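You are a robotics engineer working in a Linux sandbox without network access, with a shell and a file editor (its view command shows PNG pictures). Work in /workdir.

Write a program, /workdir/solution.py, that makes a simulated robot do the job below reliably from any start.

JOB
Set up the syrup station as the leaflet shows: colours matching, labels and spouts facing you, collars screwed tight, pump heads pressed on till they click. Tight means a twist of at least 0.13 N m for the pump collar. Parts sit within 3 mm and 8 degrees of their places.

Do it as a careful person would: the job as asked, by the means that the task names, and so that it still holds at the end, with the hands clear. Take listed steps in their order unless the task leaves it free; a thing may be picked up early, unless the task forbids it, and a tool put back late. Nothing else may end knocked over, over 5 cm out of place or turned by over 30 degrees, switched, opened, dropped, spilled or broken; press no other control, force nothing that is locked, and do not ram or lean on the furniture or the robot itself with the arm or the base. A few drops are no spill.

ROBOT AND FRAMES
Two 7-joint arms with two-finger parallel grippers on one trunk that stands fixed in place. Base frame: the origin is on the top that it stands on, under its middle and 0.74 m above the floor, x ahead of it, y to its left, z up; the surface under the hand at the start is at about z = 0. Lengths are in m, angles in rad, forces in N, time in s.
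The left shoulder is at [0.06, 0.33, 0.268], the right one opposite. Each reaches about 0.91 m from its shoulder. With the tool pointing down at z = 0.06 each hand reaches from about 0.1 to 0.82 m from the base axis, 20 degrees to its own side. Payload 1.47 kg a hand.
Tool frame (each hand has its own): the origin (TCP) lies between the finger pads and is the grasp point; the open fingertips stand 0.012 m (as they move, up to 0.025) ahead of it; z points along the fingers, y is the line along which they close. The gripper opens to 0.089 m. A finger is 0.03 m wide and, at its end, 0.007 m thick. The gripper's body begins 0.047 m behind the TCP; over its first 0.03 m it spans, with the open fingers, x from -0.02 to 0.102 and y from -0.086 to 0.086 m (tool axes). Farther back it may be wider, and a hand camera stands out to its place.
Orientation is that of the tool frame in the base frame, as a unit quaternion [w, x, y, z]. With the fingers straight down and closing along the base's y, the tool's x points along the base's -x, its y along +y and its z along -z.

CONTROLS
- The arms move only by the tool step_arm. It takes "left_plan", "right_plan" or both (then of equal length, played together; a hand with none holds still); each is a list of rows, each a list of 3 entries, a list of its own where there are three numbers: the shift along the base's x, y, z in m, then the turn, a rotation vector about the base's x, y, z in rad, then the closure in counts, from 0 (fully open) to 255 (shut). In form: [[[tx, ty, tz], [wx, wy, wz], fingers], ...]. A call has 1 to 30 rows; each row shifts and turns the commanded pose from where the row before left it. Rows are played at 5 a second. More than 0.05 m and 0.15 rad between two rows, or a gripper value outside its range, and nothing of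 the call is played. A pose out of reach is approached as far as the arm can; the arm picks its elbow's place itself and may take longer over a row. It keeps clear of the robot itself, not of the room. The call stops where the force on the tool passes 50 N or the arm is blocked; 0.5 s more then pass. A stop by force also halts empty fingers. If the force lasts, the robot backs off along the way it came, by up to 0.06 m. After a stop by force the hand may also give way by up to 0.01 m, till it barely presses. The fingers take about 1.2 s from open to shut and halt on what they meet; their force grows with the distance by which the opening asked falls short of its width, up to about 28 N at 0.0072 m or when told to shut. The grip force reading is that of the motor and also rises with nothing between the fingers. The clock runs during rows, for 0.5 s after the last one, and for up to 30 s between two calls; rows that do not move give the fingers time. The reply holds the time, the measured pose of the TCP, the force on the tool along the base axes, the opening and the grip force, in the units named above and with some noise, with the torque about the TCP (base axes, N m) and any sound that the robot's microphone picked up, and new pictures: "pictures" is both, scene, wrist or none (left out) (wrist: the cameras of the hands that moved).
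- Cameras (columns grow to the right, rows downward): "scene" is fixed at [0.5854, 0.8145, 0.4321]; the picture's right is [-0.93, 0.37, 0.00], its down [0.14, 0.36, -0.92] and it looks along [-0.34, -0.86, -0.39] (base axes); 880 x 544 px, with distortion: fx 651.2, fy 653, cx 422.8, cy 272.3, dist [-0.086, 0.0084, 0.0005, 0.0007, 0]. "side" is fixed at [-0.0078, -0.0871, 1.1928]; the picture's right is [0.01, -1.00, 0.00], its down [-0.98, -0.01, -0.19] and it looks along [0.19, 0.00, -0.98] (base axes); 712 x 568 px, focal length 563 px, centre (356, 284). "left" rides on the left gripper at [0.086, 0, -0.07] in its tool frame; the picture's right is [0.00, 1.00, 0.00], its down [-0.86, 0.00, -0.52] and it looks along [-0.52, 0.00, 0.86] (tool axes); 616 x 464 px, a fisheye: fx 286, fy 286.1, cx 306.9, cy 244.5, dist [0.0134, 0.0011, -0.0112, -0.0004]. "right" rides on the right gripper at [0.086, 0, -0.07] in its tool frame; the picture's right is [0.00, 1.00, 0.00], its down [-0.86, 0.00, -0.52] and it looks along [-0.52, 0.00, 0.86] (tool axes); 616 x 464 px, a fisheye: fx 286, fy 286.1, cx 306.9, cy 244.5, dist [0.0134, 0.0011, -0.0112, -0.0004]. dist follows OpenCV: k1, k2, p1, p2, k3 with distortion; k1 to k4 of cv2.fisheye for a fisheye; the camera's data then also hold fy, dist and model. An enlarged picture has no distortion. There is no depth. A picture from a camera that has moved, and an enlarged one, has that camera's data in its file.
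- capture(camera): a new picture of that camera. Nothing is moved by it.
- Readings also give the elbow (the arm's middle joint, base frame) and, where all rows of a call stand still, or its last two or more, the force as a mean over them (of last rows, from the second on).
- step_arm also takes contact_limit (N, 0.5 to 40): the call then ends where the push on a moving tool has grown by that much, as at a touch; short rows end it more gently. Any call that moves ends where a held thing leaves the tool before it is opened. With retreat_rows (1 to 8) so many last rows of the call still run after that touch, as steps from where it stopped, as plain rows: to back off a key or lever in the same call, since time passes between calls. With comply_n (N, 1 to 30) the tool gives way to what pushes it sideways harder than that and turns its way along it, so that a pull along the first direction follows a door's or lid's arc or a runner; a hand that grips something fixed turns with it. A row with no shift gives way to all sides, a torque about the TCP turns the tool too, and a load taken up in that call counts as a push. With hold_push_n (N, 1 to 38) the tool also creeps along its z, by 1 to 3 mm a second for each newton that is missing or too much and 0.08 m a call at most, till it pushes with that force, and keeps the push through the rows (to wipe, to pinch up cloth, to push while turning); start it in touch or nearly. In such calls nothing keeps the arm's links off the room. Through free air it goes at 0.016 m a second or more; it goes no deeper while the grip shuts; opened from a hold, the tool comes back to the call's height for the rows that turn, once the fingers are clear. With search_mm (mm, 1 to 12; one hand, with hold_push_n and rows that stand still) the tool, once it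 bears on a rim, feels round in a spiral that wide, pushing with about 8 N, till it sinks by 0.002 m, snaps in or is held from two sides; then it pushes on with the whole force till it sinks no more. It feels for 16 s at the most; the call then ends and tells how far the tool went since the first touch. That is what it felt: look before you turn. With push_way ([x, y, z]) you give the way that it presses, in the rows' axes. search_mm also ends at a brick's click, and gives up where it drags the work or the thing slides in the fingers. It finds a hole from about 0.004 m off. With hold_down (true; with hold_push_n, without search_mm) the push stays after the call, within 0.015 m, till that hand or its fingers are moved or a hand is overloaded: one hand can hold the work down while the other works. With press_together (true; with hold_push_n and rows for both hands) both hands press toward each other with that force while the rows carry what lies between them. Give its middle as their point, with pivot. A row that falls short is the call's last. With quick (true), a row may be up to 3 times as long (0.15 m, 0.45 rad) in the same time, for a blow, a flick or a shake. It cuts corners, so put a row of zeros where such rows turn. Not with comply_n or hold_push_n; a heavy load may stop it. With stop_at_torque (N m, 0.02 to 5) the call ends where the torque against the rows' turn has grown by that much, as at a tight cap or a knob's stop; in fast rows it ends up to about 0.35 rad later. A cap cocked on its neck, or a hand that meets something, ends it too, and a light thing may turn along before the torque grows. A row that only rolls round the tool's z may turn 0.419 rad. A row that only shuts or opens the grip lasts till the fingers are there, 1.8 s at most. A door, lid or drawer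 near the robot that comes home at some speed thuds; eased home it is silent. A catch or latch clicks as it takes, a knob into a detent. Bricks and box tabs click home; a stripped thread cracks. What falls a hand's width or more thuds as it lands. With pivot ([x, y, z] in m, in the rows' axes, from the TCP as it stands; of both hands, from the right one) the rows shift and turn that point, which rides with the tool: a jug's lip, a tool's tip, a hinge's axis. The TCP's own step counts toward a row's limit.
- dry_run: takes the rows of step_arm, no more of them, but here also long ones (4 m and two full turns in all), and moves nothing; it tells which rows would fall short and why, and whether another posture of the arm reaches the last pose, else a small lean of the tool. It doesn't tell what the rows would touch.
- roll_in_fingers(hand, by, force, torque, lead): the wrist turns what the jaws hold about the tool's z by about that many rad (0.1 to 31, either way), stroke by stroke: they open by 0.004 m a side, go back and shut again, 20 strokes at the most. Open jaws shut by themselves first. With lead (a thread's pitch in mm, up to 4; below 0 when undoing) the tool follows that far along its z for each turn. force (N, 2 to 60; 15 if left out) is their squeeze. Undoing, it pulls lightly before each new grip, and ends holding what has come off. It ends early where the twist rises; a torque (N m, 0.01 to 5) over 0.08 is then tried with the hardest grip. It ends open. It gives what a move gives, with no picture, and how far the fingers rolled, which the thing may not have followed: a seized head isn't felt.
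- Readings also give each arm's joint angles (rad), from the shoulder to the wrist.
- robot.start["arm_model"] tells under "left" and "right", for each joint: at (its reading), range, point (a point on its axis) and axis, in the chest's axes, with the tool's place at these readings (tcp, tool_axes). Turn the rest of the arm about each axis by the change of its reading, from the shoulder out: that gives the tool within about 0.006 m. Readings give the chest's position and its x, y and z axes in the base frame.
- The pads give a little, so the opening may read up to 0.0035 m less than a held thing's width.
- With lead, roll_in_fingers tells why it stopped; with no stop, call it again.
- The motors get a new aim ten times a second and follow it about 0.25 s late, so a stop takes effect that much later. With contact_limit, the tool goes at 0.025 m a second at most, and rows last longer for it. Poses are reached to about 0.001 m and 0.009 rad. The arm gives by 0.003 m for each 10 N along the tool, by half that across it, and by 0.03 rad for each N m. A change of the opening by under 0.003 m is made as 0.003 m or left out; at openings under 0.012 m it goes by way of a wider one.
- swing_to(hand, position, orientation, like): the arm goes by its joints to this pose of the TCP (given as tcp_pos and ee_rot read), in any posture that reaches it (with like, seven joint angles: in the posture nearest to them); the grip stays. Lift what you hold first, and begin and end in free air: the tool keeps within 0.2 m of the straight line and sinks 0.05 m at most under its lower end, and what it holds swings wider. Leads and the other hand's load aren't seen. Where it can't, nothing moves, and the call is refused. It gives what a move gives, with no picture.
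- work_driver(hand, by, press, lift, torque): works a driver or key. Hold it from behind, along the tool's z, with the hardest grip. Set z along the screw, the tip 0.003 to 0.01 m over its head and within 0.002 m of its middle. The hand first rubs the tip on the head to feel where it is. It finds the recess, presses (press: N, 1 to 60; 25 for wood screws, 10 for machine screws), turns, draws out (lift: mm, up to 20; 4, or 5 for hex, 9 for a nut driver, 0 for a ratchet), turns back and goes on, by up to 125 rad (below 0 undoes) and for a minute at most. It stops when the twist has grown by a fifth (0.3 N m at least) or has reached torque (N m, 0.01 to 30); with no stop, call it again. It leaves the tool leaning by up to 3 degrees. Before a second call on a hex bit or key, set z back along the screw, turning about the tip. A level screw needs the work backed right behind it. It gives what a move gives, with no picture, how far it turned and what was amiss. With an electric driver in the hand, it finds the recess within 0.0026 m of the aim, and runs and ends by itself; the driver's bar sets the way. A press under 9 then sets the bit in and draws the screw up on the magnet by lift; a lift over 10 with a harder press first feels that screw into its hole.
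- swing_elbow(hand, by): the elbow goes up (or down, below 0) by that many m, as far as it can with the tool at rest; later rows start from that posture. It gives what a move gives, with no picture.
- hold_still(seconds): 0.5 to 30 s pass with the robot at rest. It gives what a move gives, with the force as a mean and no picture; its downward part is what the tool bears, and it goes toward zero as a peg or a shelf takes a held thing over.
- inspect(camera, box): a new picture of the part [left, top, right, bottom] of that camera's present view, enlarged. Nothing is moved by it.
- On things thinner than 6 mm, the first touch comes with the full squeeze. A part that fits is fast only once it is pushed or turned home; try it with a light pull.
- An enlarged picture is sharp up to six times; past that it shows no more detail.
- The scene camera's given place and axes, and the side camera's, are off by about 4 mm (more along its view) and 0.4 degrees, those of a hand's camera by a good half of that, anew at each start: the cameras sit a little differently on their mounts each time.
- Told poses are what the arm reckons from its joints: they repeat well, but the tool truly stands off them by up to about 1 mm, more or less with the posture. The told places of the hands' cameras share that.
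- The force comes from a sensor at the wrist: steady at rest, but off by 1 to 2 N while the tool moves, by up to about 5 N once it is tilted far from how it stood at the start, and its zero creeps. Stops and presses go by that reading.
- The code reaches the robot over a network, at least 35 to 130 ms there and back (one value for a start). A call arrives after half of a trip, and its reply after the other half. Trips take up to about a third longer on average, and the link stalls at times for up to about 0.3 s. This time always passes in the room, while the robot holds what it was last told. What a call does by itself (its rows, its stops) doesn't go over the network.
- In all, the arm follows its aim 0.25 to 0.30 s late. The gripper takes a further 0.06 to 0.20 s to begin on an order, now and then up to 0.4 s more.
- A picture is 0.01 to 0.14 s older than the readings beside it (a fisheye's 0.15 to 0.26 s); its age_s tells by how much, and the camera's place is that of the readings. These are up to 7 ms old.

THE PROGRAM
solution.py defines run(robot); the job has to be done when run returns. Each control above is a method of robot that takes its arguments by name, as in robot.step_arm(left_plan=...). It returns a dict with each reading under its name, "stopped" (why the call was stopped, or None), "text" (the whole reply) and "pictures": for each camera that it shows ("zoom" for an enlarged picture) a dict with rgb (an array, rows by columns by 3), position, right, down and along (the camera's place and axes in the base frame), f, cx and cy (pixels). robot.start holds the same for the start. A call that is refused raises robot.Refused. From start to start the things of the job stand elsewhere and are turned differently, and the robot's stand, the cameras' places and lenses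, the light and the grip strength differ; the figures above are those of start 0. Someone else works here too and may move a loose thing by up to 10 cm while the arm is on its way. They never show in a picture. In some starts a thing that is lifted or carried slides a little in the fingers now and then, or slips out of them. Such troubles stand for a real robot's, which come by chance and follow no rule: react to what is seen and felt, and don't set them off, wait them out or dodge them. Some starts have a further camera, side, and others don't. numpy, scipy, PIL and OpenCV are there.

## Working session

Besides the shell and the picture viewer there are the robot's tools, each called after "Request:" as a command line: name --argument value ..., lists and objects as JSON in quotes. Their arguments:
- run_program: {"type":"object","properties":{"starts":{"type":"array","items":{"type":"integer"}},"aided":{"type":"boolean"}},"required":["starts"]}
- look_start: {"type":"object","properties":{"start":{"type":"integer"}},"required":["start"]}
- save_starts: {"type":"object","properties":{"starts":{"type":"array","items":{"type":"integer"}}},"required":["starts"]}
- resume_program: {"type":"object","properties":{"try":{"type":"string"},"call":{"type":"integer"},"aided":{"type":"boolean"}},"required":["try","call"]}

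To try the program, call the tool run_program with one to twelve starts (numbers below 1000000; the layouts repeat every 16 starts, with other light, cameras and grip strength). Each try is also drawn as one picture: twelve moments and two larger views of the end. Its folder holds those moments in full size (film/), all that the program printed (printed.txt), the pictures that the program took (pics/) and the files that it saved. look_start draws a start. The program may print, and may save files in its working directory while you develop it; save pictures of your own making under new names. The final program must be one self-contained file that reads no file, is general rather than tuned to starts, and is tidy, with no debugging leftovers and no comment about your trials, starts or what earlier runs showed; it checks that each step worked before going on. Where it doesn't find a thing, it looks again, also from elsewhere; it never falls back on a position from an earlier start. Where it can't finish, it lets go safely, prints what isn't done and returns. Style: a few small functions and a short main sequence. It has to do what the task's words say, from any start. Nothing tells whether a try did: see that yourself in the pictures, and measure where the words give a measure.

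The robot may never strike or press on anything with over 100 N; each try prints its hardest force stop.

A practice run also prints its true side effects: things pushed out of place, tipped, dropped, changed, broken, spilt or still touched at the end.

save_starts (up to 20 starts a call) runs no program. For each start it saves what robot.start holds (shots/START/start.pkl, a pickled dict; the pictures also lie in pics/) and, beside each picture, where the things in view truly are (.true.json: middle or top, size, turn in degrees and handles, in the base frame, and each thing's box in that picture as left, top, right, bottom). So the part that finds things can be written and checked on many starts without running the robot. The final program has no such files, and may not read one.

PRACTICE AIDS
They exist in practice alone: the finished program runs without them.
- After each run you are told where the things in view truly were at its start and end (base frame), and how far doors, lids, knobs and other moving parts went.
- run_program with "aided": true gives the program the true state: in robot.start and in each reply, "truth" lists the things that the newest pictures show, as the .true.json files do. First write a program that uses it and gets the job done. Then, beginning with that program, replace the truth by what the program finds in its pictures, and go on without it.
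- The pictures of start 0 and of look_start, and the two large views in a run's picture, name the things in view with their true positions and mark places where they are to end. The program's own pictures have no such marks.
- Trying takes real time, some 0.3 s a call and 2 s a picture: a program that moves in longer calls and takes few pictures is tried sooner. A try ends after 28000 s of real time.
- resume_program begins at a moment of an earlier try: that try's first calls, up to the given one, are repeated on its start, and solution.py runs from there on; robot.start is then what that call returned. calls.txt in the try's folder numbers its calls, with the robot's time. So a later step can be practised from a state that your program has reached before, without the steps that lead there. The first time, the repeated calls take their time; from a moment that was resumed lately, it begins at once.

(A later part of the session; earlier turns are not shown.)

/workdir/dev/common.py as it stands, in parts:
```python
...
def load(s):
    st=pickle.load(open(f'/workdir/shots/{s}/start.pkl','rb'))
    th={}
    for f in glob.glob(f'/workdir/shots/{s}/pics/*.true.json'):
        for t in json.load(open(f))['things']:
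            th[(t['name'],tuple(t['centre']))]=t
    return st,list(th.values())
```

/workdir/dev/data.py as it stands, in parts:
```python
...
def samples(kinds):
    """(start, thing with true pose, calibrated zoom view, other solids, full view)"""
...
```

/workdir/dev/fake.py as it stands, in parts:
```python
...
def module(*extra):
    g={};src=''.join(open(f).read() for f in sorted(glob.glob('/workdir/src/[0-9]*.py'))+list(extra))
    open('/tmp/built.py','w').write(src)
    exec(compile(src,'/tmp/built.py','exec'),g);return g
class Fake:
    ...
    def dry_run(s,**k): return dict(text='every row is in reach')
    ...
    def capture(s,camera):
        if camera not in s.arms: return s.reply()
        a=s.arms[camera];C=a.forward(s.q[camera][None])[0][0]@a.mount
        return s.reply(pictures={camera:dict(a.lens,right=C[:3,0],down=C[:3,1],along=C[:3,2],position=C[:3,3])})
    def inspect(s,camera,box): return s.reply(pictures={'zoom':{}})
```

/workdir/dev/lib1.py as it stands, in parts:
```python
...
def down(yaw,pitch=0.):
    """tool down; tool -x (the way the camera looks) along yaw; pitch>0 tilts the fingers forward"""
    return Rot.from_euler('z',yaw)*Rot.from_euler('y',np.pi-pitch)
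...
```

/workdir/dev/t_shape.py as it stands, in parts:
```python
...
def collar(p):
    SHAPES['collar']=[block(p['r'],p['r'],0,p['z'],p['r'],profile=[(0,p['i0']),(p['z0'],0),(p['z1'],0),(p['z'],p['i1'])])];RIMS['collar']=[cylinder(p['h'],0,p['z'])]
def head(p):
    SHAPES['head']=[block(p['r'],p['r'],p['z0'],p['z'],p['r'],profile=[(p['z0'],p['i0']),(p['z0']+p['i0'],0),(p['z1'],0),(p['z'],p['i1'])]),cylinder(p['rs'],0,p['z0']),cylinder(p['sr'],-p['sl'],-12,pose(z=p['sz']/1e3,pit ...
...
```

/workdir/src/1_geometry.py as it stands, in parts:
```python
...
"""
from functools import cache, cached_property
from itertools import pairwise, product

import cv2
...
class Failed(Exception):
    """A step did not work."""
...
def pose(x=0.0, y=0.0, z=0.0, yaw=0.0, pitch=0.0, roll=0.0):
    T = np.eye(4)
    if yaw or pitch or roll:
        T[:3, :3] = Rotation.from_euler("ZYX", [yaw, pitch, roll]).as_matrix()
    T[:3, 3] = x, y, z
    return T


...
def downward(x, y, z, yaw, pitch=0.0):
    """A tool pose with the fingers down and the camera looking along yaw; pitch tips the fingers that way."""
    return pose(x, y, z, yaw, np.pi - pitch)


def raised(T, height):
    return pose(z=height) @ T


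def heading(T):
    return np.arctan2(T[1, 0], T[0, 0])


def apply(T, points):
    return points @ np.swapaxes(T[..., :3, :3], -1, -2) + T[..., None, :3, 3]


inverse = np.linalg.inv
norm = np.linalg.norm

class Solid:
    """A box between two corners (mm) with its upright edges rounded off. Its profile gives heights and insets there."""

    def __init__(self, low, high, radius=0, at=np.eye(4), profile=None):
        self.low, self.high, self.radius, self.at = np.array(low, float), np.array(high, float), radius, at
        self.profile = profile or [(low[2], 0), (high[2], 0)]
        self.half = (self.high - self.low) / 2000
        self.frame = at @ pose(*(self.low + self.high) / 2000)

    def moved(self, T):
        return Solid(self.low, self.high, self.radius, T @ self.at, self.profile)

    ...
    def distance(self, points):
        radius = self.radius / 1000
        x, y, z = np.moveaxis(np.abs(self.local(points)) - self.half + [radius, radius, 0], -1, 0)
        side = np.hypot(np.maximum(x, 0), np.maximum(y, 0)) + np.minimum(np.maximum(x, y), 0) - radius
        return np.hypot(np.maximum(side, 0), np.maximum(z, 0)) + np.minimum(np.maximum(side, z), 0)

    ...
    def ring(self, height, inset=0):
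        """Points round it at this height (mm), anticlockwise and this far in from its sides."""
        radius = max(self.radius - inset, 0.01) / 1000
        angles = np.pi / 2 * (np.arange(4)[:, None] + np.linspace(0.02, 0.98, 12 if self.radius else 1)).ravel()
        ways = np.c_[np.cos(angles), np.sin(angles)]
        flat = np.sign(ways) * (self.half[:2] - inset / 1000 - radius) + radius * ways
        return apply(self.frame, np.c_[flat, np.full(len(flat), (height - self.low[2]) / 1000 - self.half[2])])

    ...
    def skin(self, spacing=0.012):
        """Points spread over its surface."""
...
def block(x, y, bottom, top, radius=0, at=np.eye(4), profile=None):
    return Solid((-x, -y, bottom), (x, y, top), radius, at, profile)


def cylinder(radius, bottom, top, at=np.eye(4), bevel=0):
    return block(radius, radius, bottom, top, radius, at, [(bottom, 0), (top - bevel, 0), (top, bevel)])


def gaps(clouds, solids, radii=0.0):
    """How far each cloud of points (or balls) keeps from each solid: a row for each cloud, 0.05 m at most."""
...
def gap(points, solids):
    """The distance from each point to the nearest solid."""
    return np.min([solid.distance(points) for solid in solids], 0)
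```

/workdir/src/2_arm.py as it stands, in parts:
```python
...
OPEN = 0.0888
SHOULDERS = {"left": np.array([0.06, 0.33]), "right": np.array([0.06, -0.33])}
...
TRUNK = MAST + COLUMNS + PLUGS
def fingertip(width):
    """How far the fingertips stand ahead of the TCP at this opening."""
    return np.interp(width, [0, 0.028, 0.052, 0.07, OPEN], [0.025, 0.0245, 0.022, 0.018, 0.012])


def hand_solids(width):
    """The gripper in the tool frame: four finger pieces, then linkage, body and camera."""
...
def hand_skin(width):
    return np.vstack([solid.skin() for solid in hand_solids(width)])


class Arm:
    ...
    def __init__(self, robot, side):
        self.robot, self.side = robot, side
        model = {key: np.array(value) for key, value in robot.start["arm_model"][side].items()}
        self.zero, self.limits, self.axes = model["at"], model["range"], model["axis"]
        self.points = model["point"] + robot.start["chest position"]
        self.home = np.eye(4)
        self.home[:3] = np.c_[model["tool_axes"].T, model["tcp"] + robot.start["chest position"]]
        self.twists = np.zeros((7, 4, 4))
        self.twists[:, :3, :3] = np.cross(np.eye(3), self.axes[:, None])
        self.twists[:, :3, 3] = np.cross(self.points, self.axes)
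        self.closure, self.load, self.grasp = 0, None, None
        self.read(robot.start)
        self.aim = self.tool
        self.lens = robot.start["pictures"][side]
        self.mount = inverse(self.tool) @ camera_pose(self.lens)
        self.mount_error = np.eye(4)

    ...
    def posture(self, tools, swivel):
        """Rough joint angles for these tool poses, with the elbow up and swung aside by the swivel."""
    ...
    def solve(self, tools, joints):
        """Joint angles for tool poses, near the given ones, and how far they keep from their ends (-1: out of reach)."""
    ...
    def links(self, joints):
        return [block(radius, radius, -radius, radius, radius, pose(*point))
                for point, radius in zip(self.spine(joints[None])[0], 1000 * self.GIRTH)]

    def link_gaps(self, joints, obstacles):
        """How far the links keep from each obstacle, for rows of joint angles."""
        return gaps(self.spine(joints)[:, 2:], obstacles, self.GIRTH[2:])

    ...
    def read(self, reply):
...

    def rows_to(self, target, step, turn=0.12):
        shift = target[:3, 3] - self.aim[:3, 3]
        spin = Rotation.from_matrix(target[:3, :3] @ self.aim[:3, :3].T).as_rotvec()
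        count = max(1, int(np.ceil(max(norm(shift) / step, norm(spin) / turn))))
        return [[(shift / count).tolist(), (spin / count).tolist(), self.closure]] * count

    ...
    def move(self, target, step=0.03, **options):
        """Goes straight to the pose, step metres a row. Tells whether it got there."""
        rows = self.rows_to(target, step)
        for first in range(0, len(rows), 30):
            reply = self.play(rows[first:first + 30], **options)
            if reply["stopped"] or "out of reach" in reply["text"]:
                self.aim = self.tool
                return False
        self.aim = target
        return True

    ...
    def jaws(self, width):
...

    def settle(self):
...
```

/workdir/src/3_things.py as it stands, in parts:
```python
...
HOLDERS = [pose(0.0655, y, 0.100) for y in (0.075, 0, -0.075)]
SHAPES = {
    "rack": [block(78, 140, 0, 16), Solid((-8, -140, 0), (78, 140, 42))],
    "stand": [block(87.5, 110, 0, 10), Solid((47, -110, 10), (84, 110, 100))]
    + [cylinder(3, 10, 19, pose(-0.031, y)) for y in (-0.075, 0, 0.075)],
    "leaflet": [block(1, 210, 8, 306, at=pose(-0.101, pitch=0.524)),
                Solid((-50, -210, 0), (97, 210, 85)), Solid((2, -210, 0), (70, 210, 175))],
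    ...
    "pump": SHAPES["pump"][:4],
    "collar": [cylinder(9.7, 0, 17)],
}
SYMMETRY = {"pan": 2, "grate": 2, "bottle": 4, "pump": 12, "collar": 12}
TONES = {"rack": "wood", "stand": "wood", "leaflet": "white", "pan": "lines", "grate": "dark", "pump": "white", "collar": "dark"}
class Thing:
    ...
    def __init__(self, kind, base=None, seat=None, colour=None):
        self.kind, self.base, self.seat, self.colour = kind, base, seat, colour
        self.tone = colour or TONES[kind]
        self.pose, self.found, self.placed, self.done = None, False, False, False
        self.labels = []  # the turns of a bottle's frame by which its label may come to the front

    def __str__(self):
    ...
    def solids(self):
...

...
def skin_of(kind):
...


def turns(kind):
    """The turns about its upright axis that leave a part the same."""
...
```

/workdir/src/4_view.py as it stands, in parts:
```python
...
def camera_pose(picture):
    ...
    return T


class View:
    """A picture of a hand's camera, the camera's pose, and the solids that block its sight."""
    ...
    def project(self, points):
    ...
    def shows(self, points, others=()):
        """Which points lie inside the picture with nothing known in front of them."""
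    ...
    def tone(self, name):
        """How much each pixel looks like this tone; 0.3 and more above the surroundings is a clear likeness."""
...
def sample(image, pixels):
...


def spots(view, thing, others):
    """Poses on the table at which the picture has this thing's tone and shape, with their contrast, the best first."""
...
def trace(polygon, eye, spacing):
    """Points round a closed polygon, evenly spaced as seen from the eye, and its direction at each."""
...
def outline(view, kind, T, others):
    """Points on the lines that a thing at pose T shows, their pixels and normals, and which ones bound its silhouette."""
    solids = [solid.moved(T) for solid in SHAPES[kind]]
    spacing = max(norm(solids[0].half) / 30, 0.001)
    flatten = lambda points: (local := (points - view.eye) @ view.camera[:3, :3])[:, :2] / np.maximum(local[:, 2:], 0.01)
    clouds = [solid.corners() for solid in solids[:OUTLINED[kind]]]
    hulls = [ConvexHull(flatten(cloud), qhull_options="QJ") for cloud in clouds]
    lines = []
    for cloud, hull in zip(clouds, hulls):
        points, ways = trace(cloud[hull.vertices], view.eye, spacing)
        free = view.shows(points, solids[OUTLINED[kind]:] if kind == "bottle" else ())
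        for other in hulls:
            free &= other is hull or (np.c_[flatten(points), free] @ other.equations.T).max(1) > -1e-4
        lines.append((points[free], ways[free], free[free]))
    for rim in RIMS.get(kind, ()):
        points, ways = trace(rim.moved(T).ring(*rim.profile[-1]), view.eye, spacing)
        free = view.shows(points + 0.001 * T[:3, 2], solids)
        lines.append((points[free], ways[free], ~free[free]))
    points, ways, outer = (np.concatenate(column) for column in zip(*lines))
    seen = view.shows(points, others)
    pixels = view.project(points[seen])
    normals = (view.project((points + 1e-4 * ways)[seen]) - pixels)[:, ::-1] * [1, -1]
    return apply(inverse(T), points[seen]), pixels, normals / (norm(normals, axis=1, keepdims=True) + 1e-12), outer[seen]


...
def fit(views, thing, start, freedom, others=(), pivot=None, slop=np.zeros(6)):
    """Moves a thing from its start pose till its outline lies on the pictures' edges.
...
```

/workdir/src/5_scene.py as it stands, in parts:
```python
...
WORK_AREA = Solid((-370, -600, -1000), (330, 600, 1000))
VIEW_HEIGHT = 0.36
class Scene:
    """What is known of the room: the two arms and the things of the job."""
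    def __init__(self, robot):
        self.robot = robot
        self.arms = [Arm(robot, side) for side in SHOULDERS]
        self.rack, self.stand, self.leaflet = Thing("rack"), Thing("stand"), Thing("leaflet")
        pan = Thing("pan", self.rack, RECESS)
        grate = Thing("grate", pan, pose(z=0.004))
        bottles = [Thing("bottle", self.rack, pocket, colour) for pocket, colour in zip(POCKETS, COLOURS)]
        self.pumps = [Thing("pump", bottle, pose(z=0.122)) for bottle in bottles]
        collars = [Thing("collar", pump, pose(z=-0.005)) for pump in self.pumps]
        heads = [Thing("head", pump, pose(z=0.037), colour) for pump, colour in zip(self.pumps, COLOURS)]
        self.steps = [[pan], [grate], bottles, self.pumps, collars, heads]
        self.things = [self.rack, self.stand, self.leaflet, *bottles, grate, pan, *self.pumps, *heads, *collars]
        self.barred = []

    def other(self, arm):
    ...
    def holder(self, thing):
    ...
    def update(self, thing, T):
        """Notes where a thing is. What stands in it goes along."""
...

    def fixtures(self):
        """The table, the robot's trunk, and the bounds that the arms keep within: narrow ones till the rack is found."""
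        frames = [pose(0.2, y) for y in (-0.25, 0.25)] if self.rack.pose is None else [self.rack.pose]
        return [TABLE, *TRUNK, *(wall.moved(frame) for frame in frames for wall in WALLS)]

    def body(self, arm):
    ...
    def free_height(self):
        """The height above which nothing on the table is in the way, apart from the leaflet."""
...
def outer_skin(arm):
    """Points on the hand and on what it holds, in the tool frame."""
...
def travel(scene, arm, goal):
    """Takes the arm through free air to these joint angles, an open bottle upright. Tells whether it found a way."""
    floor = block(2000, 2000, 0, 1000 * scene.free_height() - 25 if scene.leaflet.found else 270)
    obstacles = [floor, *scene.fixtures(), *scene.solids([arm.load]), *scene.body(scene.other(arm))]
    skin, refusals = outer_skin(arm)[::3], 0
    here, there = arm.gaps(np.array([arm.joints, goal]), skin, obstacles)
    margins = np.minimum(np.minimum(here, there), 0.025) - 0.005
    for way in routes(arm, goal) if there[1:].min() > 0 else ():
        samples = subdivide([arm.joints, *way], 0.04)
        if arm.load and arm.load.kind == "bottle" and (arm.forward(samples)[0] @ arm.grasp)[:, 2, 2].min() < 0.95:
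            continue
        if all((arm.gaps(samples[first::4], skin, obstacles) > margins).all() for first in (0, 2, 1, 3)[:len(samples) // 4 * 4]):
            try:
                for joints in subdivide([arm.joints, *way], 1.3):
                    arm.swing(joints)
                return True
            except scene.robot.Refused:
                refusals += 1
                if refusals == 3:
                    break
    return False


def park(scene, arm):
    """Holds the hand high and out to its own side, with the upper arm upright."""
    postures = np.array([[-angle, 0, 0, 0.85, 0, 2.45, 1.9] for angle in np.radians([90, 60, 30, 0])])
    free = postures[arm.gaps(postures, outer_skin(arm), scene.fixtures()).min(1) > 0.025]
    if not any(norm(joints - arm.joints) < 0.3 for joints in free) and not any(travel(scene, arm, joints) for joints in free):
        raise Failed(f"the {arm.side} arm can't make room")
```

```bash
cd /workdir; python - <<'E'
s=open('src/5_scene.py').read()
s=s.replace('''        if all((arm.gaps(samples[first::4], skin, obstacles) > margins).all() for first in (0, 2, 1, 3)[:len(samples) // 4 * 4]):
''','''        stretches = np.array_split(samples, len(samples) // 8 + 1)
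        if all((arm.gaps(stretch, skin, obstacles) > margins).all() for stretch in stretches):
''')
a=s.index('def park(')
s=s[:a]+'''def park(scene, arm):
    """Holds the hand high and as far to its own side as the room allows, with the upper arm upright."""
    postures = np.array([[-angle, 0, 0, 0.85, 0, 2.45, roll] for angle in np.radians([90, 60, 30, 0, -30])
                         for roll in (1.9, -1.9)])
    for joints in postures[arm.gaps(postures, outer_skin(arm), scene.fixtures()).min(1) > 0.025]:
        if norm(joints - arm.joints) < 0.3 or travel(scene, arm, joints):
            return
    raise Failed(f"the {arm.side} arm can't make room")


def take_turn(scene, arm, joints):
    """Parks the other arm and takes this one to these joint angles. Tells whether it found a way."""
    park(scene, scene.other(arm))
    scene.active = arm
    return travel(scene, arm, joints)


'''
s=s.replace("        self.barred = []\n","        self.active = min(self.arms, key=lambda arm: abs(arm.tool[1, 3]))\n        self.tried = []\n")
s=s.replace('''    def fixtures(self):''','''    def cover(self, thing=None):
        """The solids that may hide a thing."""
        return [solid for solid in self.solids([thing]) if solid.frame[2, 3] > 0.006]

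    def fixtures(self):''')
open('src/5_scene.py','w').write(s)
s=open('src/2_arm.py').read()
s=s.replace("    return np.vstack([solid.skin() for solid in hand_solids(width)])","    return np.vstack([solid.skin(0.006 if index < 4 else 0.015) for index, solid in enumerate(hand_solids(width))])")
s=s.replace("self.closure, self.load, self.grasp = 0, None, None","self.closure, self.load, self.grasp, self.way_out = 0, None, None, None")
open('src/2_arm.py','w').write(s)
s=open('src/3_things.py').read()
s=s.replace('''    "collar": [cylinder(9.7, 0, 17)],
''','''    "collar": [cylinder(9.7, 0, 17)],
    "head": [cylinder(12, 0, 27), cylinder(7.5, -1, 0, pose(roll=np.pi)), cylinder(4.5, -1, 0, pose(roll=np.pi))],
''').replace("self.pose, self.found, self.placed, self.done = None, False, False, False","self.pose, self.found, self.placed, self.done, self.setbacks = None, False, False, False, 0")
s=s.replace('''        self.labels = []  # the turns of a bottle's frame by which its label may come to the front
''','''        self.faces = []  # while a bottle's label is not known: the turns of the faces that may bear it
''')
open('src/3_things.py','w').write(s)
s=open('src/4_view.py').read()
s=s.replace('''        points, ways = trace(rim.moved(T).ring(*rim.profile[-1]), view.eye, spacing)
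        free = view.shows(points + 0.001 * T[:3, 2], solids)
''','''        points, ways = trace(rim.moved(T).ring(*rim.profile[-1]), view.eye, spacing)
        free = view.shows(points + 0.001 * (T @ rim.at)[:3, 2], solids)
''')
open('src/4_view.py','w').write(s)
E
cat > src/6_finding.py <<'E'
# ---------------------------------------------------------------- finding things

FLAT = np.array([0.008, 0.008, 0, 0, 0, 0.08])
IN_JAWS = np.array([0.003, 0.0007, 0.003, 0.01, 0.06, 0.015])
MOUNT_SLOP = np.array([0.002, 0.002, 0.004, 0.005, 0.005, 0.005])
SURE = {"collar": 0.7, "head": 0.6}
LABEL = np.array([[(-0.0285, y, z) for y in np.linspace(-0.017, 0.017, 9)] for z in (0.039, 0.05, 0.056, 0.065, 0.071, 0.08)])
CELLS = np.array(list(product(np.arange(-0.14, 0.8, 0.04), np.arange(-0.86, 0.87, 0.04), [0.02])))


def photograph(scene, arm):
    arm.settle()
    picture = scene.robot.capture(camera=arm.side)["pictures"][arm.side]
    blinds = TRUNK + arm.hand()[:-2] + arm.links(arm.joints)[:-3] + scene.body(scene.other(arm))
    return View(picture, camera_pose(picture) @ arm.mount_error, blinds)


def enlarge(scene, arm, view, thing, T):
    """The part of the view round a thing at pose T, enlarged where that helps."""
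    pixels = np.clip(view.project(apply(T, skin_of(thing.kind))), 0, view.size)
    middle, half = (pixels.min(0) + pixels.max(0)) / 2, max(0.55 * np.ptp(pixels, axis=0).max() + 14, 45)
    if half > 190:
        return view
    box = np.clip(np.r_[middle - half, middle + half], 0, np.tile(view.size, 2)).astype(int)
    picture = scene.robot.inspect(camera=arm.side, box=box.tolist())["pictures"]["zoom"]
    return View(picture, view.camera @ inverse(camera_pose(view.picture)) @ camera_pose(picture), view.blinds, view.camera)


def rests(scene, thing, T):
    """The ways in which a thing may be resting near the pose T: either way round, or either way up."""
    if thing.placed or thing.kind in ("pump", "leaflet"):
        return [T]
    board = scene.stand.solids()[:1] if thing.kind in ("collar", "head") else []
    flat = pose(*T[:2, 3], 0.01 if board and gap(T[:3, 3] * [1, 1, 0], board) < 0.003 else 0, heading(T))
    if thing.base is None:
        return [flat, flat @ pose(yaw=np.pi)]
    return [flat, flat @ pose(z=0.027, roll=np.pi)] if thing.kind == "head" else [flat]


def match(scene, view, thing, T, freedom=FLAT):
    """The pose near T at which a resting thing suits the picture best, and the share of its outline found there."""
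    fits = [fit([view], thing, start, freedom, scene.cover(thing))[:2] for start in rests(scene, thing, T)]
    return max(fits, key=lambda result: result[1])


def locate(scene, arm, view, thing, T, freedom=FLAT):
    """Measures a thing near the pose T in an enlarged picture. Tells whether it is there."""
    T, share = match(scene, enlarge(scene, arm, view, thing, T), thing, T, freedom)
    if share > SURE.get(thing.kind, 0.5):
        scene.update(thing, T)
    return share > SURE.get(thing.kind, 0.5)


def guesses(scene, view, thing):
    """Poses that are worth a closer look for a missing thing."""
    if thing is scene.leaflet:
        wide = np.array([0.03, 0.04, 0, 0, 0, 0.1])
        return [match(scene, view, thing, scene.rack.pose @ pose(0.29, y), wide)[0] for y in (0, -0.09, 0.09)]
    if thing.kind == "pump":
        return [scene.stand.pose @ holder for holder in HOLDERS] if scene.stand.found else []
    poses = [T for _, T in spots(view, thing, scene.cover(thing))]
    return [T for T in poses if thing is scene.rack or gap(T[:3, 3], [WORK_AREA.moved(scene.rack.pose)]) < 0][:4]


def readable(scene, view, bottle):
    """The turns of those faces of a bottle, not yet ruled out, that the view shows well."""
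    faces = {turn: bottle.pose @ pose(yaw=turn) for turn in bottle.faces}
    return [turn for turn, face in faces.items()
            if -(ray := view.eye - apply(face, LABEL[0])[4]) @ face[:3, 0] > 0.25 * norm(ray)
            and view.shows(apply(face, LABEL), scene.cover(bottle)).mean() > 0.8]


def read_label(scene, arm, view, bottle):
    """Looks for the label's two white bands. Once its face is known, the bottle's frame is turned to it."""
    shown = readable(scene, view, bottle)
    view = enlarge(scene, arm, view, bottle, bottle.pose) if shown else view
    for turn in shown:
        rows = sample(view.tone("white"), view.project(apply(bottle.pose @ pose(yaw=turn), LABEL)))
        low, middle, high = np.median(rows.reshape(3, -1), axis=1)
        if min(low, high) - middle > 0.25:
            bottle.faces = [turn]
            break
        if min(low, high) - middle < 0.1:
            bottle.faces.remove(turn)
    if len(bottle.faces) == 1:
        bottle.pose = bottle.pose @ pose(yaw=bottle.faces.pop())
    elif not bottle.faces:
        bottle.found = False


def scan(scene, arm, view, things):
    """Searches one picture for those of the things that are missing, and for the bottles' labels."""
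    for thing in things:
        for guess in guesses(scene, view, thing) if not thing.found and (scene.rack.found or thing is scene.rack) else ():
            T, share = match(scene, view, thing, guess)
            shown = view.shows(apply(T, skin_of(thing.kind)), scene.cover(thing)).mean()
            if share > 0.4 and shown > 0.5 and locate(scene, arm, view, thing, T):
                thing.faces = list(np.arange(4) * np.pi / 2) if thing.kind == "bottle" else []
                break
        if thing.found and thing.faces:
            read_label(scene, arm, view, thing)


@cache
def viewpoints(arm):
    """Joint angles from which this hand can look over the table, and the views that it would have."""
    tools = np.array([downward(x, y, VIEW_HEIGHT, yaw) for x, y, yaw in product(
        np.arange(-0.1, 0.6, 0.12), np.arange(-0.66, 0.67, 0.12), np.arange(8) * np.pi / 4)])
    joints, slack = arm.solve(tools, arm.posture(tools, 0))
    blinds = [TRUNK + [solid.moved(tool) for solid in hand_solids(OPEN)[:-2]] + arm.links(angles)[:-3]
              for tool, angles in zip(tools[slack > 0.25], joints[slack > 0.25])]
    return joints[slack > 0.25], [View(arm.lens, tool @ arm.mount, blind) for tool, blind in zip(tools[slack > 0.25], blinds)]


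def choose_view(scene, arms, worth):
    """Takes one of the arms to the viewpoint whose view is worth most."""
    options = []
    for arm in arms:
        joints, views = viewpoints(arm)
        room = arm.gaps(joints, outer_skin(arm)[::5], scene.fixtures() + scene.solids([arm.load])).min(1)
        options += [(worth(view) * (1 if arm is scene.active else 0.7), arm, angles)
                    for angles, view, free in zip(joints, views, room > 0.04) if free]
    options.sort(key=lambda option: -option[0])
    if not any(take_turn(scene, arm, angles) for _, arm, angles in options[:12]):
        raise Failed("there is no way to a place to look from")


def sought(scene, things):
    """How much each cell of the table is worth looking at for these things: most where they were last seen."""
    weights = np.zeros(len(CELLS))
    area = WORK_AREA.moved(scene.rack.pose) if scene.rack.found else block(200, 400, -1000, 1000, at=pose(0.3))
    for thing in things:
        if not thing.found:
            near = scene.rack.pose @ pose(0.29) if thing is scene.leaflet and scene.rack.found else thing.pose
            weights += 0.002 + (0 if near is None else 0.02 * (norm(CELLS[:, :2] - near[:2, 3], axis=1) < 0.15))
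    return weights * (area.distance(CELLS) < 0)


def find(scene, things):
    """Looks from one place after another till the things are found and the bottles' labels known."""
    interest = np.ones(len(CELLS))
    for _ in range(16):
        if all(thing.found and not thing.faces for thing in things):
            return
        view = photograph(scene, scene.active)
        scan(scene, scene.active, view, things)
        cover, bottles = scene.cover(), [thing for thing in things if thing.found and thing.faces]
        covered = lambda view: view.shows(CELLS, cover) * np.clip(3.5 - 5 * norm(CELLS - view.eye, axis=1), 0, 1)
        interest *= 1 - 0.85 * covered(view)
        weights = interest * sought(scene, things)
        if bottles or weights.any():
            choose_view(scene, scene.arms, lambda view: covered(view) @ weights + sum(
                len(readable(scene, view, bottle)) / len(bottle.faces) * (0.8 - norm(bottle.pose[:3, 3] - view.eye))
                for bottle in bottles))
    raise Failed("not found: " + ", ".join(str(thing) for thing in things if not thing.found or thing.faces))


def calibrate(scene, arm):
    """Measures how a hand's camera sits on its mount, from pictures of the rack taken from three sides."""
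    rack, views = scene.rack, []
    for count in range(6):
        choose_view(scene, [arm], lambda view: 3 + view.shows(rack.skin()[::9]).mean() - norm(view.eye - rack.pose[:3, 3]) - sum(
            0.5 * max(view.mount[:3, 0] @ earlier.mount[:3, 0] + 0.3, 0) for earlier in views))
        wide = photograph(scene, arm)
        views.append(enlarge(scene, arm, wide, rack, rack.pose))
        scan(scene, arm, wide, [scene.leaflet, scene.stand])
        T, share, error = fit(views[-3:], rack, rack.pose, FLAT, scene.cover(rack), slop=MOUNT_SLOP)
        if count >= 2 and share > 0.6:
            arm.mount_error = error
            return scene.update(rack, T)
    raise Failed(f"the {arm.side} camera can't be set by the rack")


def review(scene, arm):
    """Checks that the loose things round the hand are still where they were."""
    view = photograph(scene, arm)
    for thing in scene.things:
        loose = thing.found and not thing.placed and thing is not arm.load and thing.kind not in ("pump", "leaflet")
        if loose and norm(thing.skin()[:, :2] - arm.tool[:2, 3], axis=1).min() < 0.15:
            if view.shows(thing.skin(), scene.cover(thing)).mean() > 0.6:
                thing.found = fit([view], thing, thing.pose, FLAT / 2, scene.cover(thing))[1] > 0.35
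    if missing := [str(thing) for thing in scene.things if not thing.found]:
        raise Failed("no longer in its place: " + ", ".join(missing))


def measure_load(scene, arm, view):
    """Measures how the held part sits between the jaws."""
    thing, pads = arm.load, arm.tool @ pose(z=fingertip(arm.width) - 0.006)
    view = enlarge(scene, arm, view, thing, thing.pose)
    freedom = IN_JAWS * [1, 1, 1, 1, 1, 4 if thing.kind == "head" else 1]
    T, share, _ = fit([view], thing, thing.pose, freedom, scene.cover(thing), pads)
    if share < 0.4:
        raise Failed(f"the {thing} can't be made out between the jaws")
    thing.pose, arm.grasp = T, inverse(arm.tool) @ T


E
cat > src/7_plan.py <<'E'
# ---------------------------------------------------------------- choosing an arm, a grip and a way down

Hold = namedtuple("Hold", "width opening release tips places yaws")
ALL_ROUND = range(0, 360, 30)
HOLDS = {
    "pan": Hold(0.003, 0.024, 0.016, 0.009, list(product((-0.0245, 0.0245), (0.04, -0.04, 0.07, -0.07))), (90, 270)),
    "grate": Hold(0.044, 0.062, 0.048, 0.015, [(0, y) for y in (0, 0.035, -0.035, 0.065, -0.065)], (90, 270)),
    "bottle": Hold(0.056, 0.078, 0.064, 0.066, [(0, 0)], (0, 90, 180, 270)),
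    "pump": Hold(0.018, 0.036, 0.028, 0.006, [(0, 0)], ALL_ROUND),
    "collar": Hold(0.0355, 0.054, 0.045, 0.0035, [(0, 0)], ALL_ROUND),
    "head": Hold(0.028, 0.046, 0.038, 0.014, [(0, 0)], (0, 180, 20, 160, 200, 340)),
}
BY_SOCKET = Hold(0.015, 0.034, 0.03, 0.0175, [(0, 0)], (0, 180))
ON_TOP = Hold(0, 0, 0, 0.031, [(0, 0)], ALL_ROUND)
UPSIDE_DOWN = pose(z=0.027, roll=np.pi)
ENTRY = {"pan": 0.006, "grate": 0.012, "bottle": 0.032, "pump": 0.088, "collar": 0.044, "head": 0.002}
PITCHES = (0, 0.35, -0.35, 0.7, -0.7)
SHIFTS = np.array([(0, 0, 0)] + [(reach * np.cos(angle), reach * np.sin(angle), 0)
                                 for reach in (0.05, 0.11) for angle in np.arange(8) * np.pi / 4])
SWIVELS = np.array([0, 0.5, -0.5, 1, -1])
DETOUR = 4  # the cost of setting a part down on its way

Way = namedtuple("Way", "cost arm at grip depth hover joints")
NO_WAY = Way(np.inf, *[None] * 6)


def cheapest(ways):
    return min(ways, key=lambda way: way.cost, default=NO_WAY)


def grips(hold, pitches=PITCHES, frame=np.eye(4)):
    """Tool poses for a hold in the part's frame, each with its cost, the plainest first."""
    options = []
    for pitch, (x, y), yaw in product(pitches, hold.places, np.radians(hold.yaws)):
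        pads = downward(x, y, hold.tips + 0.008 * np.cos(pitch) + 0.015 * abs(np.sin(pitch)), yaw, pitch)
        options.append((2.5 * abs(pitch) + 8 * abs(y), frame @ pads @ pose(z=0.008 - fingertip(hold.width))))
    return sorted(options, key=lambda option: option[0])


def approach(scene, arm, thing, at, grip, widths, depth):
    """The best way down to a grip on a thing at a pose: from free air to depth above it, then straight down."""
    tool, part = at @ grip, apply(at, skin_of(thing.kind))
    if norm(tool[:2, 3] - SHOULDERS[arm.side]) > 0.88:
        return NO_WAY
    hand, obstacles = np.vstack([hand_skin(width) for width in widths]), scene.fixtures() + scene.solids([thing])
    own = [solid.moved(at) for solid in SHAPES[thing.kind]]
    if gaps(apply(tool, hand)[None], obstacles).min() < 0.002 or gap(apply(tool, hand_skin(max(widths))), own).min() < 0.001:
        return NO_WAY

    lift = max(scene.free_height() - min(part[:, 2].min(), tool[2, 3] - 0.025), depth)
    paths = np.tile(tool, (len(SHIFTS), 5, 1, 1))
    paths[..., :3, 3] += np.array([1, 0.67, 0.33, 0, 0])[:, None] * (SHIFTS[:, None] + [0, 0, lift - depth])
    paths[:, :4, 2, 3] += depth
    seeds = np.vstack([arm.posture(paths[:, 0], swivel) for swivel in SWIVELS])
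    hovers, slack = arm.solve(np.tile(paths[:, 0], (len(SWIVELS), 1, 1)), seeds)
    lows, low_slack = arm.solve(np.tile(tool, (len(SWIVELS), 1, 1)), hovers[::len(SHIFTS)])
    lows, slack = lows.repeat(len(SHIFTS), 0), np.minimum(slack, low_slack.repeat(len(SHIFTS)))
    costs = (3 * np.maximum(0.5 - slack, 0) + 0.08 * np.abs(lows[:, 6]) + 0.5 * np.abs(hovers[:, 2])
             + 5 * np.tile(norm(SHIFTS, axis=1), len(SWIVELS)) + 2 * sum(arm is used and np.allclose(tool, T, atol=0.02) for used, T in scene.tried))
    costs[(slack < 0.05) | (np.abs(hovers - lows).max(1) > 1.5)] = np.inf

    bearing = gaps(part[None], obstacles)[0] < 0.003
    bearing[0], best = True, NO_WAY
    for index in np.argsort(costs)[:30]:
        if costs[index] >= best.cost:
            break
        path = paths[index % len(SHIFTS)]
        room = np.minimum(gaps(apply(path, hand), obstacles), arm.link_gaps(np.linspace(hovers[index], lows[index], 5), obstacles))
        room = np.minimum(room.min(0), gaps(apply(path[:4] @ inverse(tool), part), obstacles).min(0))
        cost = costs[index] + 2 * (np.maximum(1 - room[~bearing] / 0.02, 0) ** 2).sum()
        if room.min() > 0.002 and cost < best.cost:
            best = Way(cost, arm, at, grip, depth, path[0], hovers[index])
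    return best


def way_in(scene, arm, thing, grip, seat):
    """The best way to bring a part to a seat, with this grip on it."""
    hold, depth = HOLDS[thing.kind], 0.025 + (ENTRY[thing.kind] if seat[2, 3] > 0.001 else 0)
    seat = raised(seat, 0.0045) if thing.kind == "grate" and seat[2, 3] > 0.001 else seat
    return cheapest(approach(scene, arm, thing, seat @ turn, grip, (hold.width, hold.release), depth) for turn in turns(thing.kind))


def way_to_pick(scene, thing, at):
    """The best way to pick a part up from a pose, counting what it then costs to bring it to its place."""
    upright, best, onward = at[2, 2] > 0, NO_WAY, {}
    hold, depth = HOLDS[thing.kind] if upright else BY_SOCKET, 0.1 if thing.kind == "pump" else 0.035
    for (cost, grip), arm in product(grips(hold, frame=np.eye(4) if upright else UPSIDE_DOWN), scene.arms):
        if cost >= best.cost:
            break
        way = approach(scene, arm, thing, at, grip, (hold.width, hold.opening), depth)
        cost += way.cost + (0 if arm is scene.active else 0.2)
        if cost < best.cost and upright:
            key = arm, min(tuple((turn @ grip).round(3).flat) for turn in turns(thing.kind))
            onward[key] = onward.get(key) or min(way_in(scene, arm, thing, grip, thing.goal()).cost, np.inf)
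            cost += onward[key] if onward[key] < np.inf else DETOUR + 10 * (thing.kind == "pump")
        best = cheapest([best, way._replace(cost=cost)])
    return best


def way_to_work(scene, thing, hold):
    """The best way to come straight down on a part that is in its place."""
    return cheapest(approach(scene, arm, thing, thing.pose, grip, (hold.width, hold.opening), 0.03)
                    for (_, grip), arm in product(grips(hold, [0]), scene.arms))


def way_to_set_down(scene, arm):
    """A way to put the held part down where it can be taken with a better grip: a pump in the stand, others on the table."""
    thing, area = arm.load, WORK_AREA.moved(scene.rack.pose)
    places = [pose(x, y, 0, yaw) for x, y, _ in sorted(CELLS[::3], key=lambda cell: np.hypot(cell[0] - 0.25, cell[1]))
              for yaw in np.arange(0, 2 * np.pi / len(turns(thing.kind)), np.pi / 2)]
    others = TRUNK + scene.solids([thing])
    if thing.kind == "pump":
        places, others = [scene.stand.pose @ holder for holder in HOLDERS], scene.solids([thing, scene.stand])
    free = (at for at in places if gap(part := apply(at, skin_of(thing.kind)), others).min() > 0.035 > area.distance(part).max() + 0.08)
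    ways = (way_in(scene, arm, thing, inverse(arm.grasp), at) for at in islice(free, 120))
    best = NO_WAY
    for way in islice((way for way in ways if way.cost < np.inf), 8):
        best = cheapest([best, way._replace(cost=way.cost + min(way_to_pick(scene, thing, way.at).cost, 10))])
        if best.cost < 3:
            break
    return best


E
cat > src/8_handling.py <<'E'
# ---------------------------------------------------------------- handling

def go_over(scene, thing, way):
    """Takes the hand to the top of its way down, and checks that the rest of the way is in reach and clear."""
    if way.cost == np.inf:
        raise Failed(f"there is no room to handle the {thing}")
    arm, tool = way.arm, way.at @ way.grip
    scene.tried.append((arm, tool))
    if not take_turn(scene, arm, way.joints):
        raise Failed(f"there is no way to the {thing}")
    rows = arm.rows_between(arm.aim, raised(tool, way.depth), 0.03) + arm.rows_between(raised(tool, way.depth), tool, 0.03)
    if "every row is in reach" not in scene.robot.dry_run(**{f"{arm.side}_plan": rows})["text"]:
        raise Failed(f"the {arm.side} hand can't get down to the {thing}")
    review(scene, arm)
    arm.way_out = way


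def lower(arm, target, step=0.005, limit=6):
    if not arm.move(target, step, contact_limit=limit):
        raise Failed(f"the {arm.side} hand was stopped on its way down")


def withdraw(arm):
    """Goes back up to free air, the way that the hand came down."""
    way, arm.way_out = arm.way_out, None
    if way:
        arm.move(raised(arm.aim, max((way.at @ way.grip)[2, 3] + way.depth - arm.aim[2, 3], 0)), 0.01)
        arm.move(way.hover, 0.025)


def holding(arm, width):
    return abs(arm.width - width) < min(0.005, 0.6 * width)


def reach(scene, thing, way, opening):
    """Brings the jaws to their place on a thing, after a close look at it."""
    arm = way.arm
    go_over(scene, thing, way)
    arm.jaws(opening)
    lower(arm, raised(way.at @ way.grip, way.depth))
    if not locate(scene, arm, photograph(scene, arm), thing, thing.pose, FLAT / 2) or misfit(thing.pose, way.at, 0.012, 0.2):
        thing.found = thing.placed = False
        raise Failed(f"the {thing} is not where it was")
    lower(arm, raised(thing.pose @ way.grip, way.depth))
    lower(arm, raised(thing.pose @ way.grip, 0.012))
    lower(arm, thing.pose @ way.grip, 0.003)


def grip(arm, thing, hold):
    arm.jaws(max(hold.width - 0.012, 0))
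    if not holding(arm, hold.width):
        arm.jaws(hold.opening)
        raise Failed(f"the jaws missed the {thing}")
    arm.load, arm.grasp = thing, inverse(arm.aim) @ thing.pose


def let_go(arm, opening):
    arm.load = None
    arm.jaws(opening)


def pick(scene, thing):
    way, hold = way_to_pick(scene, thing, thing.pose), HOLDS[thing.kind] if thing.upright() else BY_SOCKET
    reach(scene, thing, way, hold.opening)
    grip(way.arm, thing, hold)
    withdraw(way.arm)
    if not holding(way.arm, hold.width):
        raise Failed(f"the {thing} slipped out")


def set_down(scene, arm):
    """Puts the held part down out of its place."""
    thing, way = arm.load, way_to_set_down(scene, arm)
    go_over(scene, thing, way)
    measure_load(scene, arm, photograph(scene, arm))
    lower(arm, raised(way.at @ inverse(arm.grasp), way.depth))
    lower(arm, raised(way.at @ inverse(arm.grasp), 0.006))
    arm.move(raised(way.at @ inverse(arm.grasp), -0.002), 0.0015, contact_limit=5)
    let_go(arm, HOLDS[thing.kind].release)


def seat(scene, way):
    """Lines the held part up with its place and lowers it by feel. Tells whether it went all the way in."""
    arm, thing = way.arm, way.arm.load
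    landmark = scene.rack if thing.kind == "grate" else thing.base
    offset = inverse(thing.goal()) @ way.at
    above = lambda height: raised(thing.goal() @ offset @ inverse(arm.grasp), height)
    for _ in range(3):
        lower(arm, above(way.depth))
        view = photograph(scene, arm)
        measure_load(scene, arm, view)
        if not locate(scene, arm, view, landmark, landmark.pose, FLAT / 3):
            raise Failed(f"the {landmark} can't be made out under the {thing}")
        if not misfit(above(way.depth), arm.aim, 0.002, 0.03):
            break
    lower(arm, above(way.depth))
    lower(arm, above(ENTRY[thing.kind] + 0.004))
    sink = {"grate": 0, "head": 0.006}.get(thing.kind, 0.002)
    arm.move(above(-sink), 0.003 if thing.kind == "pump" else 0.002, contact_limit=14 if thing.kind == "head" else 6)
    return arm.aim[2, 3] - above(0)[2, 3] < (-0.001 if thing.kind == "head" else 0.003), offset


def put(scene, arm):
    """Puts the held part in its place, or else down where it can be taken with a better grip."""
    thing = arm.load
    way = way_in(scene, arm, thing, inverse(arm.grasp), thing.goal())
    if way.cost == np.inf:
        return set_down(scene, arm)
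    go_over(scene, thing, way)
    seated, offset = seat(scene, way)
    if not seated:
        raise Failed(f"the {thing} did not go into its place")
    height = thing.pose[2, 3] - thing.goal()[2, 3] if thing.kind == "head" else 0
    let_go(arm, HOLDS[thing.kind].release)
    thing.pose, thing.placed = raised(thing.goal(), height), True
    arm.move(raised(arm.aim, 0.04), 0.01)
    check(scene, arm, thing)


def check(scene, arm, thing):
    """Makes sure by a picture that a part sits in its place."""
    goal = thing.goal()
    thing.found = locate(scene, arm, photograph(scene, arm), thing, thing.pose, FLAT / 3)
    goal[2, 3] = thing.pose[2, 3]
    if not thing.found or misfit(thing.pose, goal, 0.003, 0.11):
        thing.placed = False
        raise Failed(f"the {thing} does not sit right")


def screw(scene, collar):
    """Screws a collar down till it is tight."""
    way = way_to_work(scene, collar, HOLDS["collar"])
    reach(scene, collar, way, HOLDS["collar"].opening)
    arm, start = way.arm, way.arm.tool[2, 3]
    reply = arm.read(scene.robot.roll_in_fingers(hand=arm.side, by=20, force=15, torque=0.2, lead=3))
    arm.aim = arm.tool
    arm.jaws(HOLDS["collar"].opening)
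    collar.pose = raised(collar.pose, arm.tool[2, 3] - start)
    if "rose to the torque" not in str(reply["stopped"]) or collar.pose[2, 3] > collar.goal()[2, 3] - 0.004:
        raise Failed("a collar is not tight yet")


def press(scene, head):
    """Presses a head with the shut fingertips till it clicks."""
    way = way_to_work(scene, head, ON_TOP)
    reach(scene, head, way, 0)
    arm, clicked = way.arm, False
    arm.settle()
    rest, home = arm.force[2], head.goal()[2, 3] - 0.0095
    while not clicked and arm.force[2] - rest < 42 and arm.aim[2, 3] > home + 0.02:
        reply = arm.play([[[0, 0, -0.001], [0, 0, 0], arm.closure]] * 2)
        arm.aim, clicked = arm.tool if reply["stopped"] else raised(arm.aim, -0.002), "heard" in reply
    low = arm.tool[2, 3] - 0.052
    if not clicked and low > home + 0.002:
        raise Failed(f"the {head} did not click")
    head.pose[2, 3] = home
    arm.move(raised(arm.tool, 0.04), 0.01)
    check(scene, arm, head)


E
cat > src/9_main.py <<'E'
# ---------------------------------------------------------------- the job

def advance(scene, part):
    """Takes a part on from wherever it is: into a hand, the right way up, into its place, tight."""
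    find(scene, scene.things)
    if not part.placed and not scene.holder(part):
        pick(scene, part)
    if not part.placed:
        put(scene, scene.holder(part))
        withdraw(scene.active)
    if part.placed and part.kind in ("collar", "head"):
        (screw if part.kind == "collar" else press)(scene, part)
    part.done = part.placed


def regroup(scene):
    """Brings the hands back to free air, and takes note of a part that is no longer between the jaws."""
    for arm in scene.arms:
        withdraw(arm)
        if arm.load and not holding(arm, (HOLDS[arm.load.kind] if arm.load.upright() else BY_SOCKET).width):
            arm.load.found, arm.load = False, None


def do_step(scene, parts):
    """Does one step of the leaflet. A part that gives trouble is tried again after the others."""
    while todo := [part for part in parts if not part.done]:
        part = min(todo, key=lambda part: (not scene.holder(part), part.setbacks))
        if part.setbacks > 8:
            raise Failed(f"giving up on the {part}")
        try:
            advance(scene, part)
        except Failed as trouble:
            print(f"Trying again: {trouble}")
        part.setbacks += 1
        regroup(scene)


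def finish(scene):
    """Puts down whatever is still held and takes the hands clear."""
    for arm in scene.arms:
        with suppress(Failed):
            if arm.load:
                set_down(scene, arm)
        withdraw(arm)
    for arm in (scene.active, scene.other(scene.active)):
        with suppress(Failed):
            park(scene, arm)


def run(robot):
    scene = Scene(robot)
    try:
        for arm in scene.arms:
            arm.move(raised(arm.tool, max(VIEW_HEIGHT - arm.tool[2, 3], 0)))
        find(scene, [scene.rack])
        for arm in (scene.active, scene.other(scene.active)):
            calibrate(scene, arm)
        for parts in scene.steps:
            do_step(scene, parts)
    except Failed as trouble:
        print(f"Stopped: {trouble}")
    finish(scene)
    left = [str(part) for parts in scene.steps for part in parts if not part.done]
    print("Not done: " + ", ".join(left) if left else "The syrup station is set up.")
E
python - <<'E'
s=open('src/1_geometry.py').read()
s=s.replace('''from functools import cache, cached_property
from itertools import pairwise, product
''','''from collections import namedtuple
from contextlib import suppress
from functools import cache, cached_property
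from itertools import islice, pairwise, product
''')
s=s.replace('''class Solid:''','''def misfit(A, B, distance, angle):
    """Whether two poses lie further apart than this."""
    return norm(A[:3, 3] - B[:3, 3]) > distance or Rotation.from_matrix(A[:3, :3].T @ B[:3, :3]).magnitude() > angle


class Solid:''')
open('src/1_geometry.py','w').write(s)
s=open('src/2_arm.py').read()
s=s.replace('''    def rows_to(self, target, step, turn=0.12):
        shift = target[:3, 3] - self.aim[:3, 3]
        spin = Rotation.from_matrix(target[:3, :3] @ self.aim[:3, :3].T).as_rotvec()
        count = max(1, int(np.ceil(max(norm(shift) / step, norm(spin) / turn))))
''','''    def rows_between(self, start, target, step):
        shift = target[:3, 3] - start[:3, 3]
        spin = Rotation.from_matrix(target[:3, :3] @ start[:3, :3].T).as_rotvec()
        count = max(1, int(np.ceil(max(norm(shift), norm(spin) / 4) / step)))
''').replace("rows = self.rows_to(target, step)","rows = self.rows_between(self.aim, target, step)")
open('src/2_arm.py','w').write(s)
E
cd dev; cat > t_plan.py <<'E'
"""offline: plan every part of every layout, in order, with travel checks on the kinematic fake"""
from fake import *
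import time
np.set_printoptions(precision=2,suppress=True,linewidth=200)
g=module();globals().update({k:v for k,v in g.items() if not k.startswith('__')})
LAY=pickle.load(open('/workdir/dev/layouts.pkl','rb'))
def scene_for(n,lay=None):
    F=Fake(g,n);S=Scene(F);L=list(lay or LAY[n])
    for th in S.things:
        if th.kind=='pump': continue
        i=[i for i,(k,c,T) in enumerate(L) if k==th.kind and (k!='bottle' or c==th.colour)][0];S.update(th,L.pop(i)[2])
    return F,S
def desc(w):
    if w.cost==np.inf: return 'NONE'
    T=w.at@w.grip;return f"{w.arm.side[0]} c{w.cost:.1f} p{np.degrees(np.arccos(min(1,-T[2,2]))):.0f} sw{w.joints[2]:.1f} sh{norm(w.hover[:2,3]-T[:2,3])*100:.0f}"
def go(S,w):
    if w.cost==np.inf: return ''
    try: return '' if take_turn(S,w.arm,w.joints) else ' NOTRAVEL'
    except Failed as e: return ' '+str(e)
def play(n,lay=None):
    F,S=scene_for(n,lay);t0=time.time();out=[];bad=0
    for a in S.arms: a.move(raised(a.tool,max(VIEW_HEIGHT-a.tool[2,3],0)))
    for parts in S.steps:
        for p in parts:
            line=f'  {str(p):14s}{p.pose[:2,3]} ';t1=time.time();odd=False
            for leg in range(3):
                w=way_to_pick(S,p,p.pose);line+=' | pick '+desc(w)+go(S,w)
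                if w.cost==np.inf: break
                a=w.arm;a.load,a.grasp=p,inverse(w.grip);a.jaws(HOLDS[p.kind].width)
                if not p.upright(): line+=' FLIPPED';a.load=None;break
                v=way_in(S,a,p,w.grip,p.goal());staged=v.cost==np.inf
                if staged: v=way_to_set_down(S,a)
                line+=(' stage ' if staged else ' put ')+desc(v)+go(S,v);a.load=None;odd|=w.cost>3
                if v.cost==np.inf or not staged: break
                p.pose=v.at
            for a in S.arms: a.load=None
            p.pose,p.placed=p.goal(),True
            if p.kind in('collar','head'):
                w=way_to_work(S,p,HOLDS['collar'] if p.kind=='collar' else ON_TOP);line+=' | work '+desc(w)+go(S,w)
                p.pose=raised(p.pose,-.006 if p.kind=='collar' else -.0095)
            if odd or any(k in line for k in('NO','stage','FLIP','room')) or VERB: out.append(line+f'  {time.time()-t1:.0f}s')
    print(n,'time %.0f'%(time.time()-t0),'swings',F.calls,'path %.0f'%F.path);print('\n'.join(out),flush=True)
VERB=0
if __name__=='__main__':
    VERB=int(sys.argv[1])
    for n in sys.argv[2:]: play(int(n))
E
export OMP_NUM_THREADS=1 OPENBLAS_NUM_THREADS=1; python t_plan.py 1 0 > /tmp/a.txt 2>&1 & python t_plan.py 1 13; wait; cat /tmp/a.txt
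```

```text
13 time 138 swings 69 path 51
  pan           [0.2  0.57]  | pick l c3.8 p20 sw0.0 sh0 put l c1.0 p20 sw0.0 sh0  17s
  grate         [0.28 0.57]  | pick l c3.1 p20 sw0.0 sh0 put l c2.2 p20 sw0.0 sh0  10s
  red bottle    [0.35 0.48]  | pick l c0.8 p0 sw0.0 sh0 put l c0.6 p0 sw0.0 sh0  0s
  green bottle  [0.45 0.39]  | pick l c0.7 p0 sw0.0 sh0 put l c0.6 p0 sw0.0 sh0  0s
  yellow bottle [0.48 0.6 ]  | pick l c0.2 p0 sw0.0 sh0 put l c0.2 p0 sw0.0 sh0  0s
  pump          [0.34 0.03]  | pick l c0.3 p0 sw0.0 sh0 put l c0.3 p0 sw0.0 sh0  1s
  pump          [ 0.32 -0.04]  | pick l c0.2 p0 sw0.0 sh0 put l c0.2 p0 sw0.0 sh0  1s
  pump          [ 0.31 -0.12]  | pick l c0.0 p0 sw0.0 sh0 put l c0.0 p0 sw0.0 sh0  1s
  collar        [0.09 0.42]  | pick l c4.7 p40 sw0.0 sh5 put l c1.9 p40 sw0.0 sh0 | work l c4.5 p0 sw0.0 sh0  12s
  collar        [0.18 0.17]  | pick r c2.1 p0 sw0.0 sh0 put r c1.8 p0 sw0.0 sh0 | work r c4.1 p0 sw0.0 sh0  54s
  collar        [0.08 0.07]  | pick r c2.8 p20 sw0.0 sh0 put r c1.9 p20 sw0.0 sh0 | work l c4.1 p0 sw0.0 sh0  34s
  red head      [ 0.31 -0.25]  | pick l c0.1 p0 sw0.0 sh0 put l c0.0 p0 sw0.0 sh0 | work l c0.0 p0 sw0.0 sh0  1s
  green head    [0.1  0.24]  | pick l c5.1 p40 sw0.0 sh5 put l c0.0 p40 sw0.0 sh0 | work l c0.0 p0 sw0.0 sh0  4s
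  yellow head   [0.06 0.14]  | pick r c0.4 p0 sw0.0 sh0 put r c0.1 p0 sw0.0 sh0 | work l c0.0 p0 sw0.0 sh0  1s
0 time 167 swings 86 path 80
  pan           [0.1  0.21]  | pick r c1.4 p0 sw0.0 sh5 put r c0.5 p0 sw0.0 sh0  6s
  grate         [0.32 0.29]  | pick r c1.6 p0 sw0.0 sh5 put r c1.4 p0 sw0.0 sh0  10s
  red bottle    [0.55 0.22]  | pick l c0.4 p0 sw0.0 sh0 put l c0.1 p0 sw0.0 sh0  0s
  green bottle  [0.42 0.21]  | pick l c0.2 p0 sw0.0 sh0 put l c0.1 p0 sw0.0 sh0  0s
  yellow bottle [0.46 0.39]  | pick l c0.2 p0 sw0.0 sh0 put l c0.0 p0 sw0.0 sh0  1s
  pump          [ 0.32 -0.27]  | pick l c0.3 p0 sw0.0 sh5 put l c0.0 p0 sw0.0 sh0  1s
  pump          [ 0.32 -0.34]  | pick r c0.9 p0 sw0.0 sh0 put r c0.0 p0 sw0.0 sh0  2s
  pump          [ 0.32 -0.42]  | pick r c0.6 p0 sw0.0 sh0 put r c0.0 p0 sw0.0 sh0  1s
  collar        [ 0.18 -0.16]  | pick l c2.1 p0 sw0.0 sh0 put l c1.8 p0 sw0.0 sh0 | work r c4.1 p0 sw0.0 sh0  57s
  collar        [0.13 0.1 ]  | pick r c1.8 p0 sw0.0 sh0 put r c1.8 p0 sw0.0 sh0 | work l c4.1 p0 sw0.0 sh0  47s
  collar        [ 0.08 -0.07]  | pick l c2.7 p20 sw0.0 sh0 put l c1.9 p20 sw0.0 sh0 | work l c4.1 p0 sw0.0 sh0  35s
  red head      [ 0.23 -0.53]  | pick r c1.2 p20 sw0.0 sh0 put r c0.1 p20 sw0.0 sh0 | work r c0.0 p0 sw0.0 sh0  3s
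  green head    [ 0.07 -0.18]  | pick l c0.4 p0 sw0.0 sh0 put l c0.1 p0 sw0.0 sh0 | work l c0.0 p0 sw0.0 sh0  2s
  yellow head   [ 0.43 -0.31]  | pick r c0.3 p0 sw0.0 sh0 put r c0.0 p0 sw0.0 sh0 | work l c0.0 p0 sw0.0 sh0  1s
```

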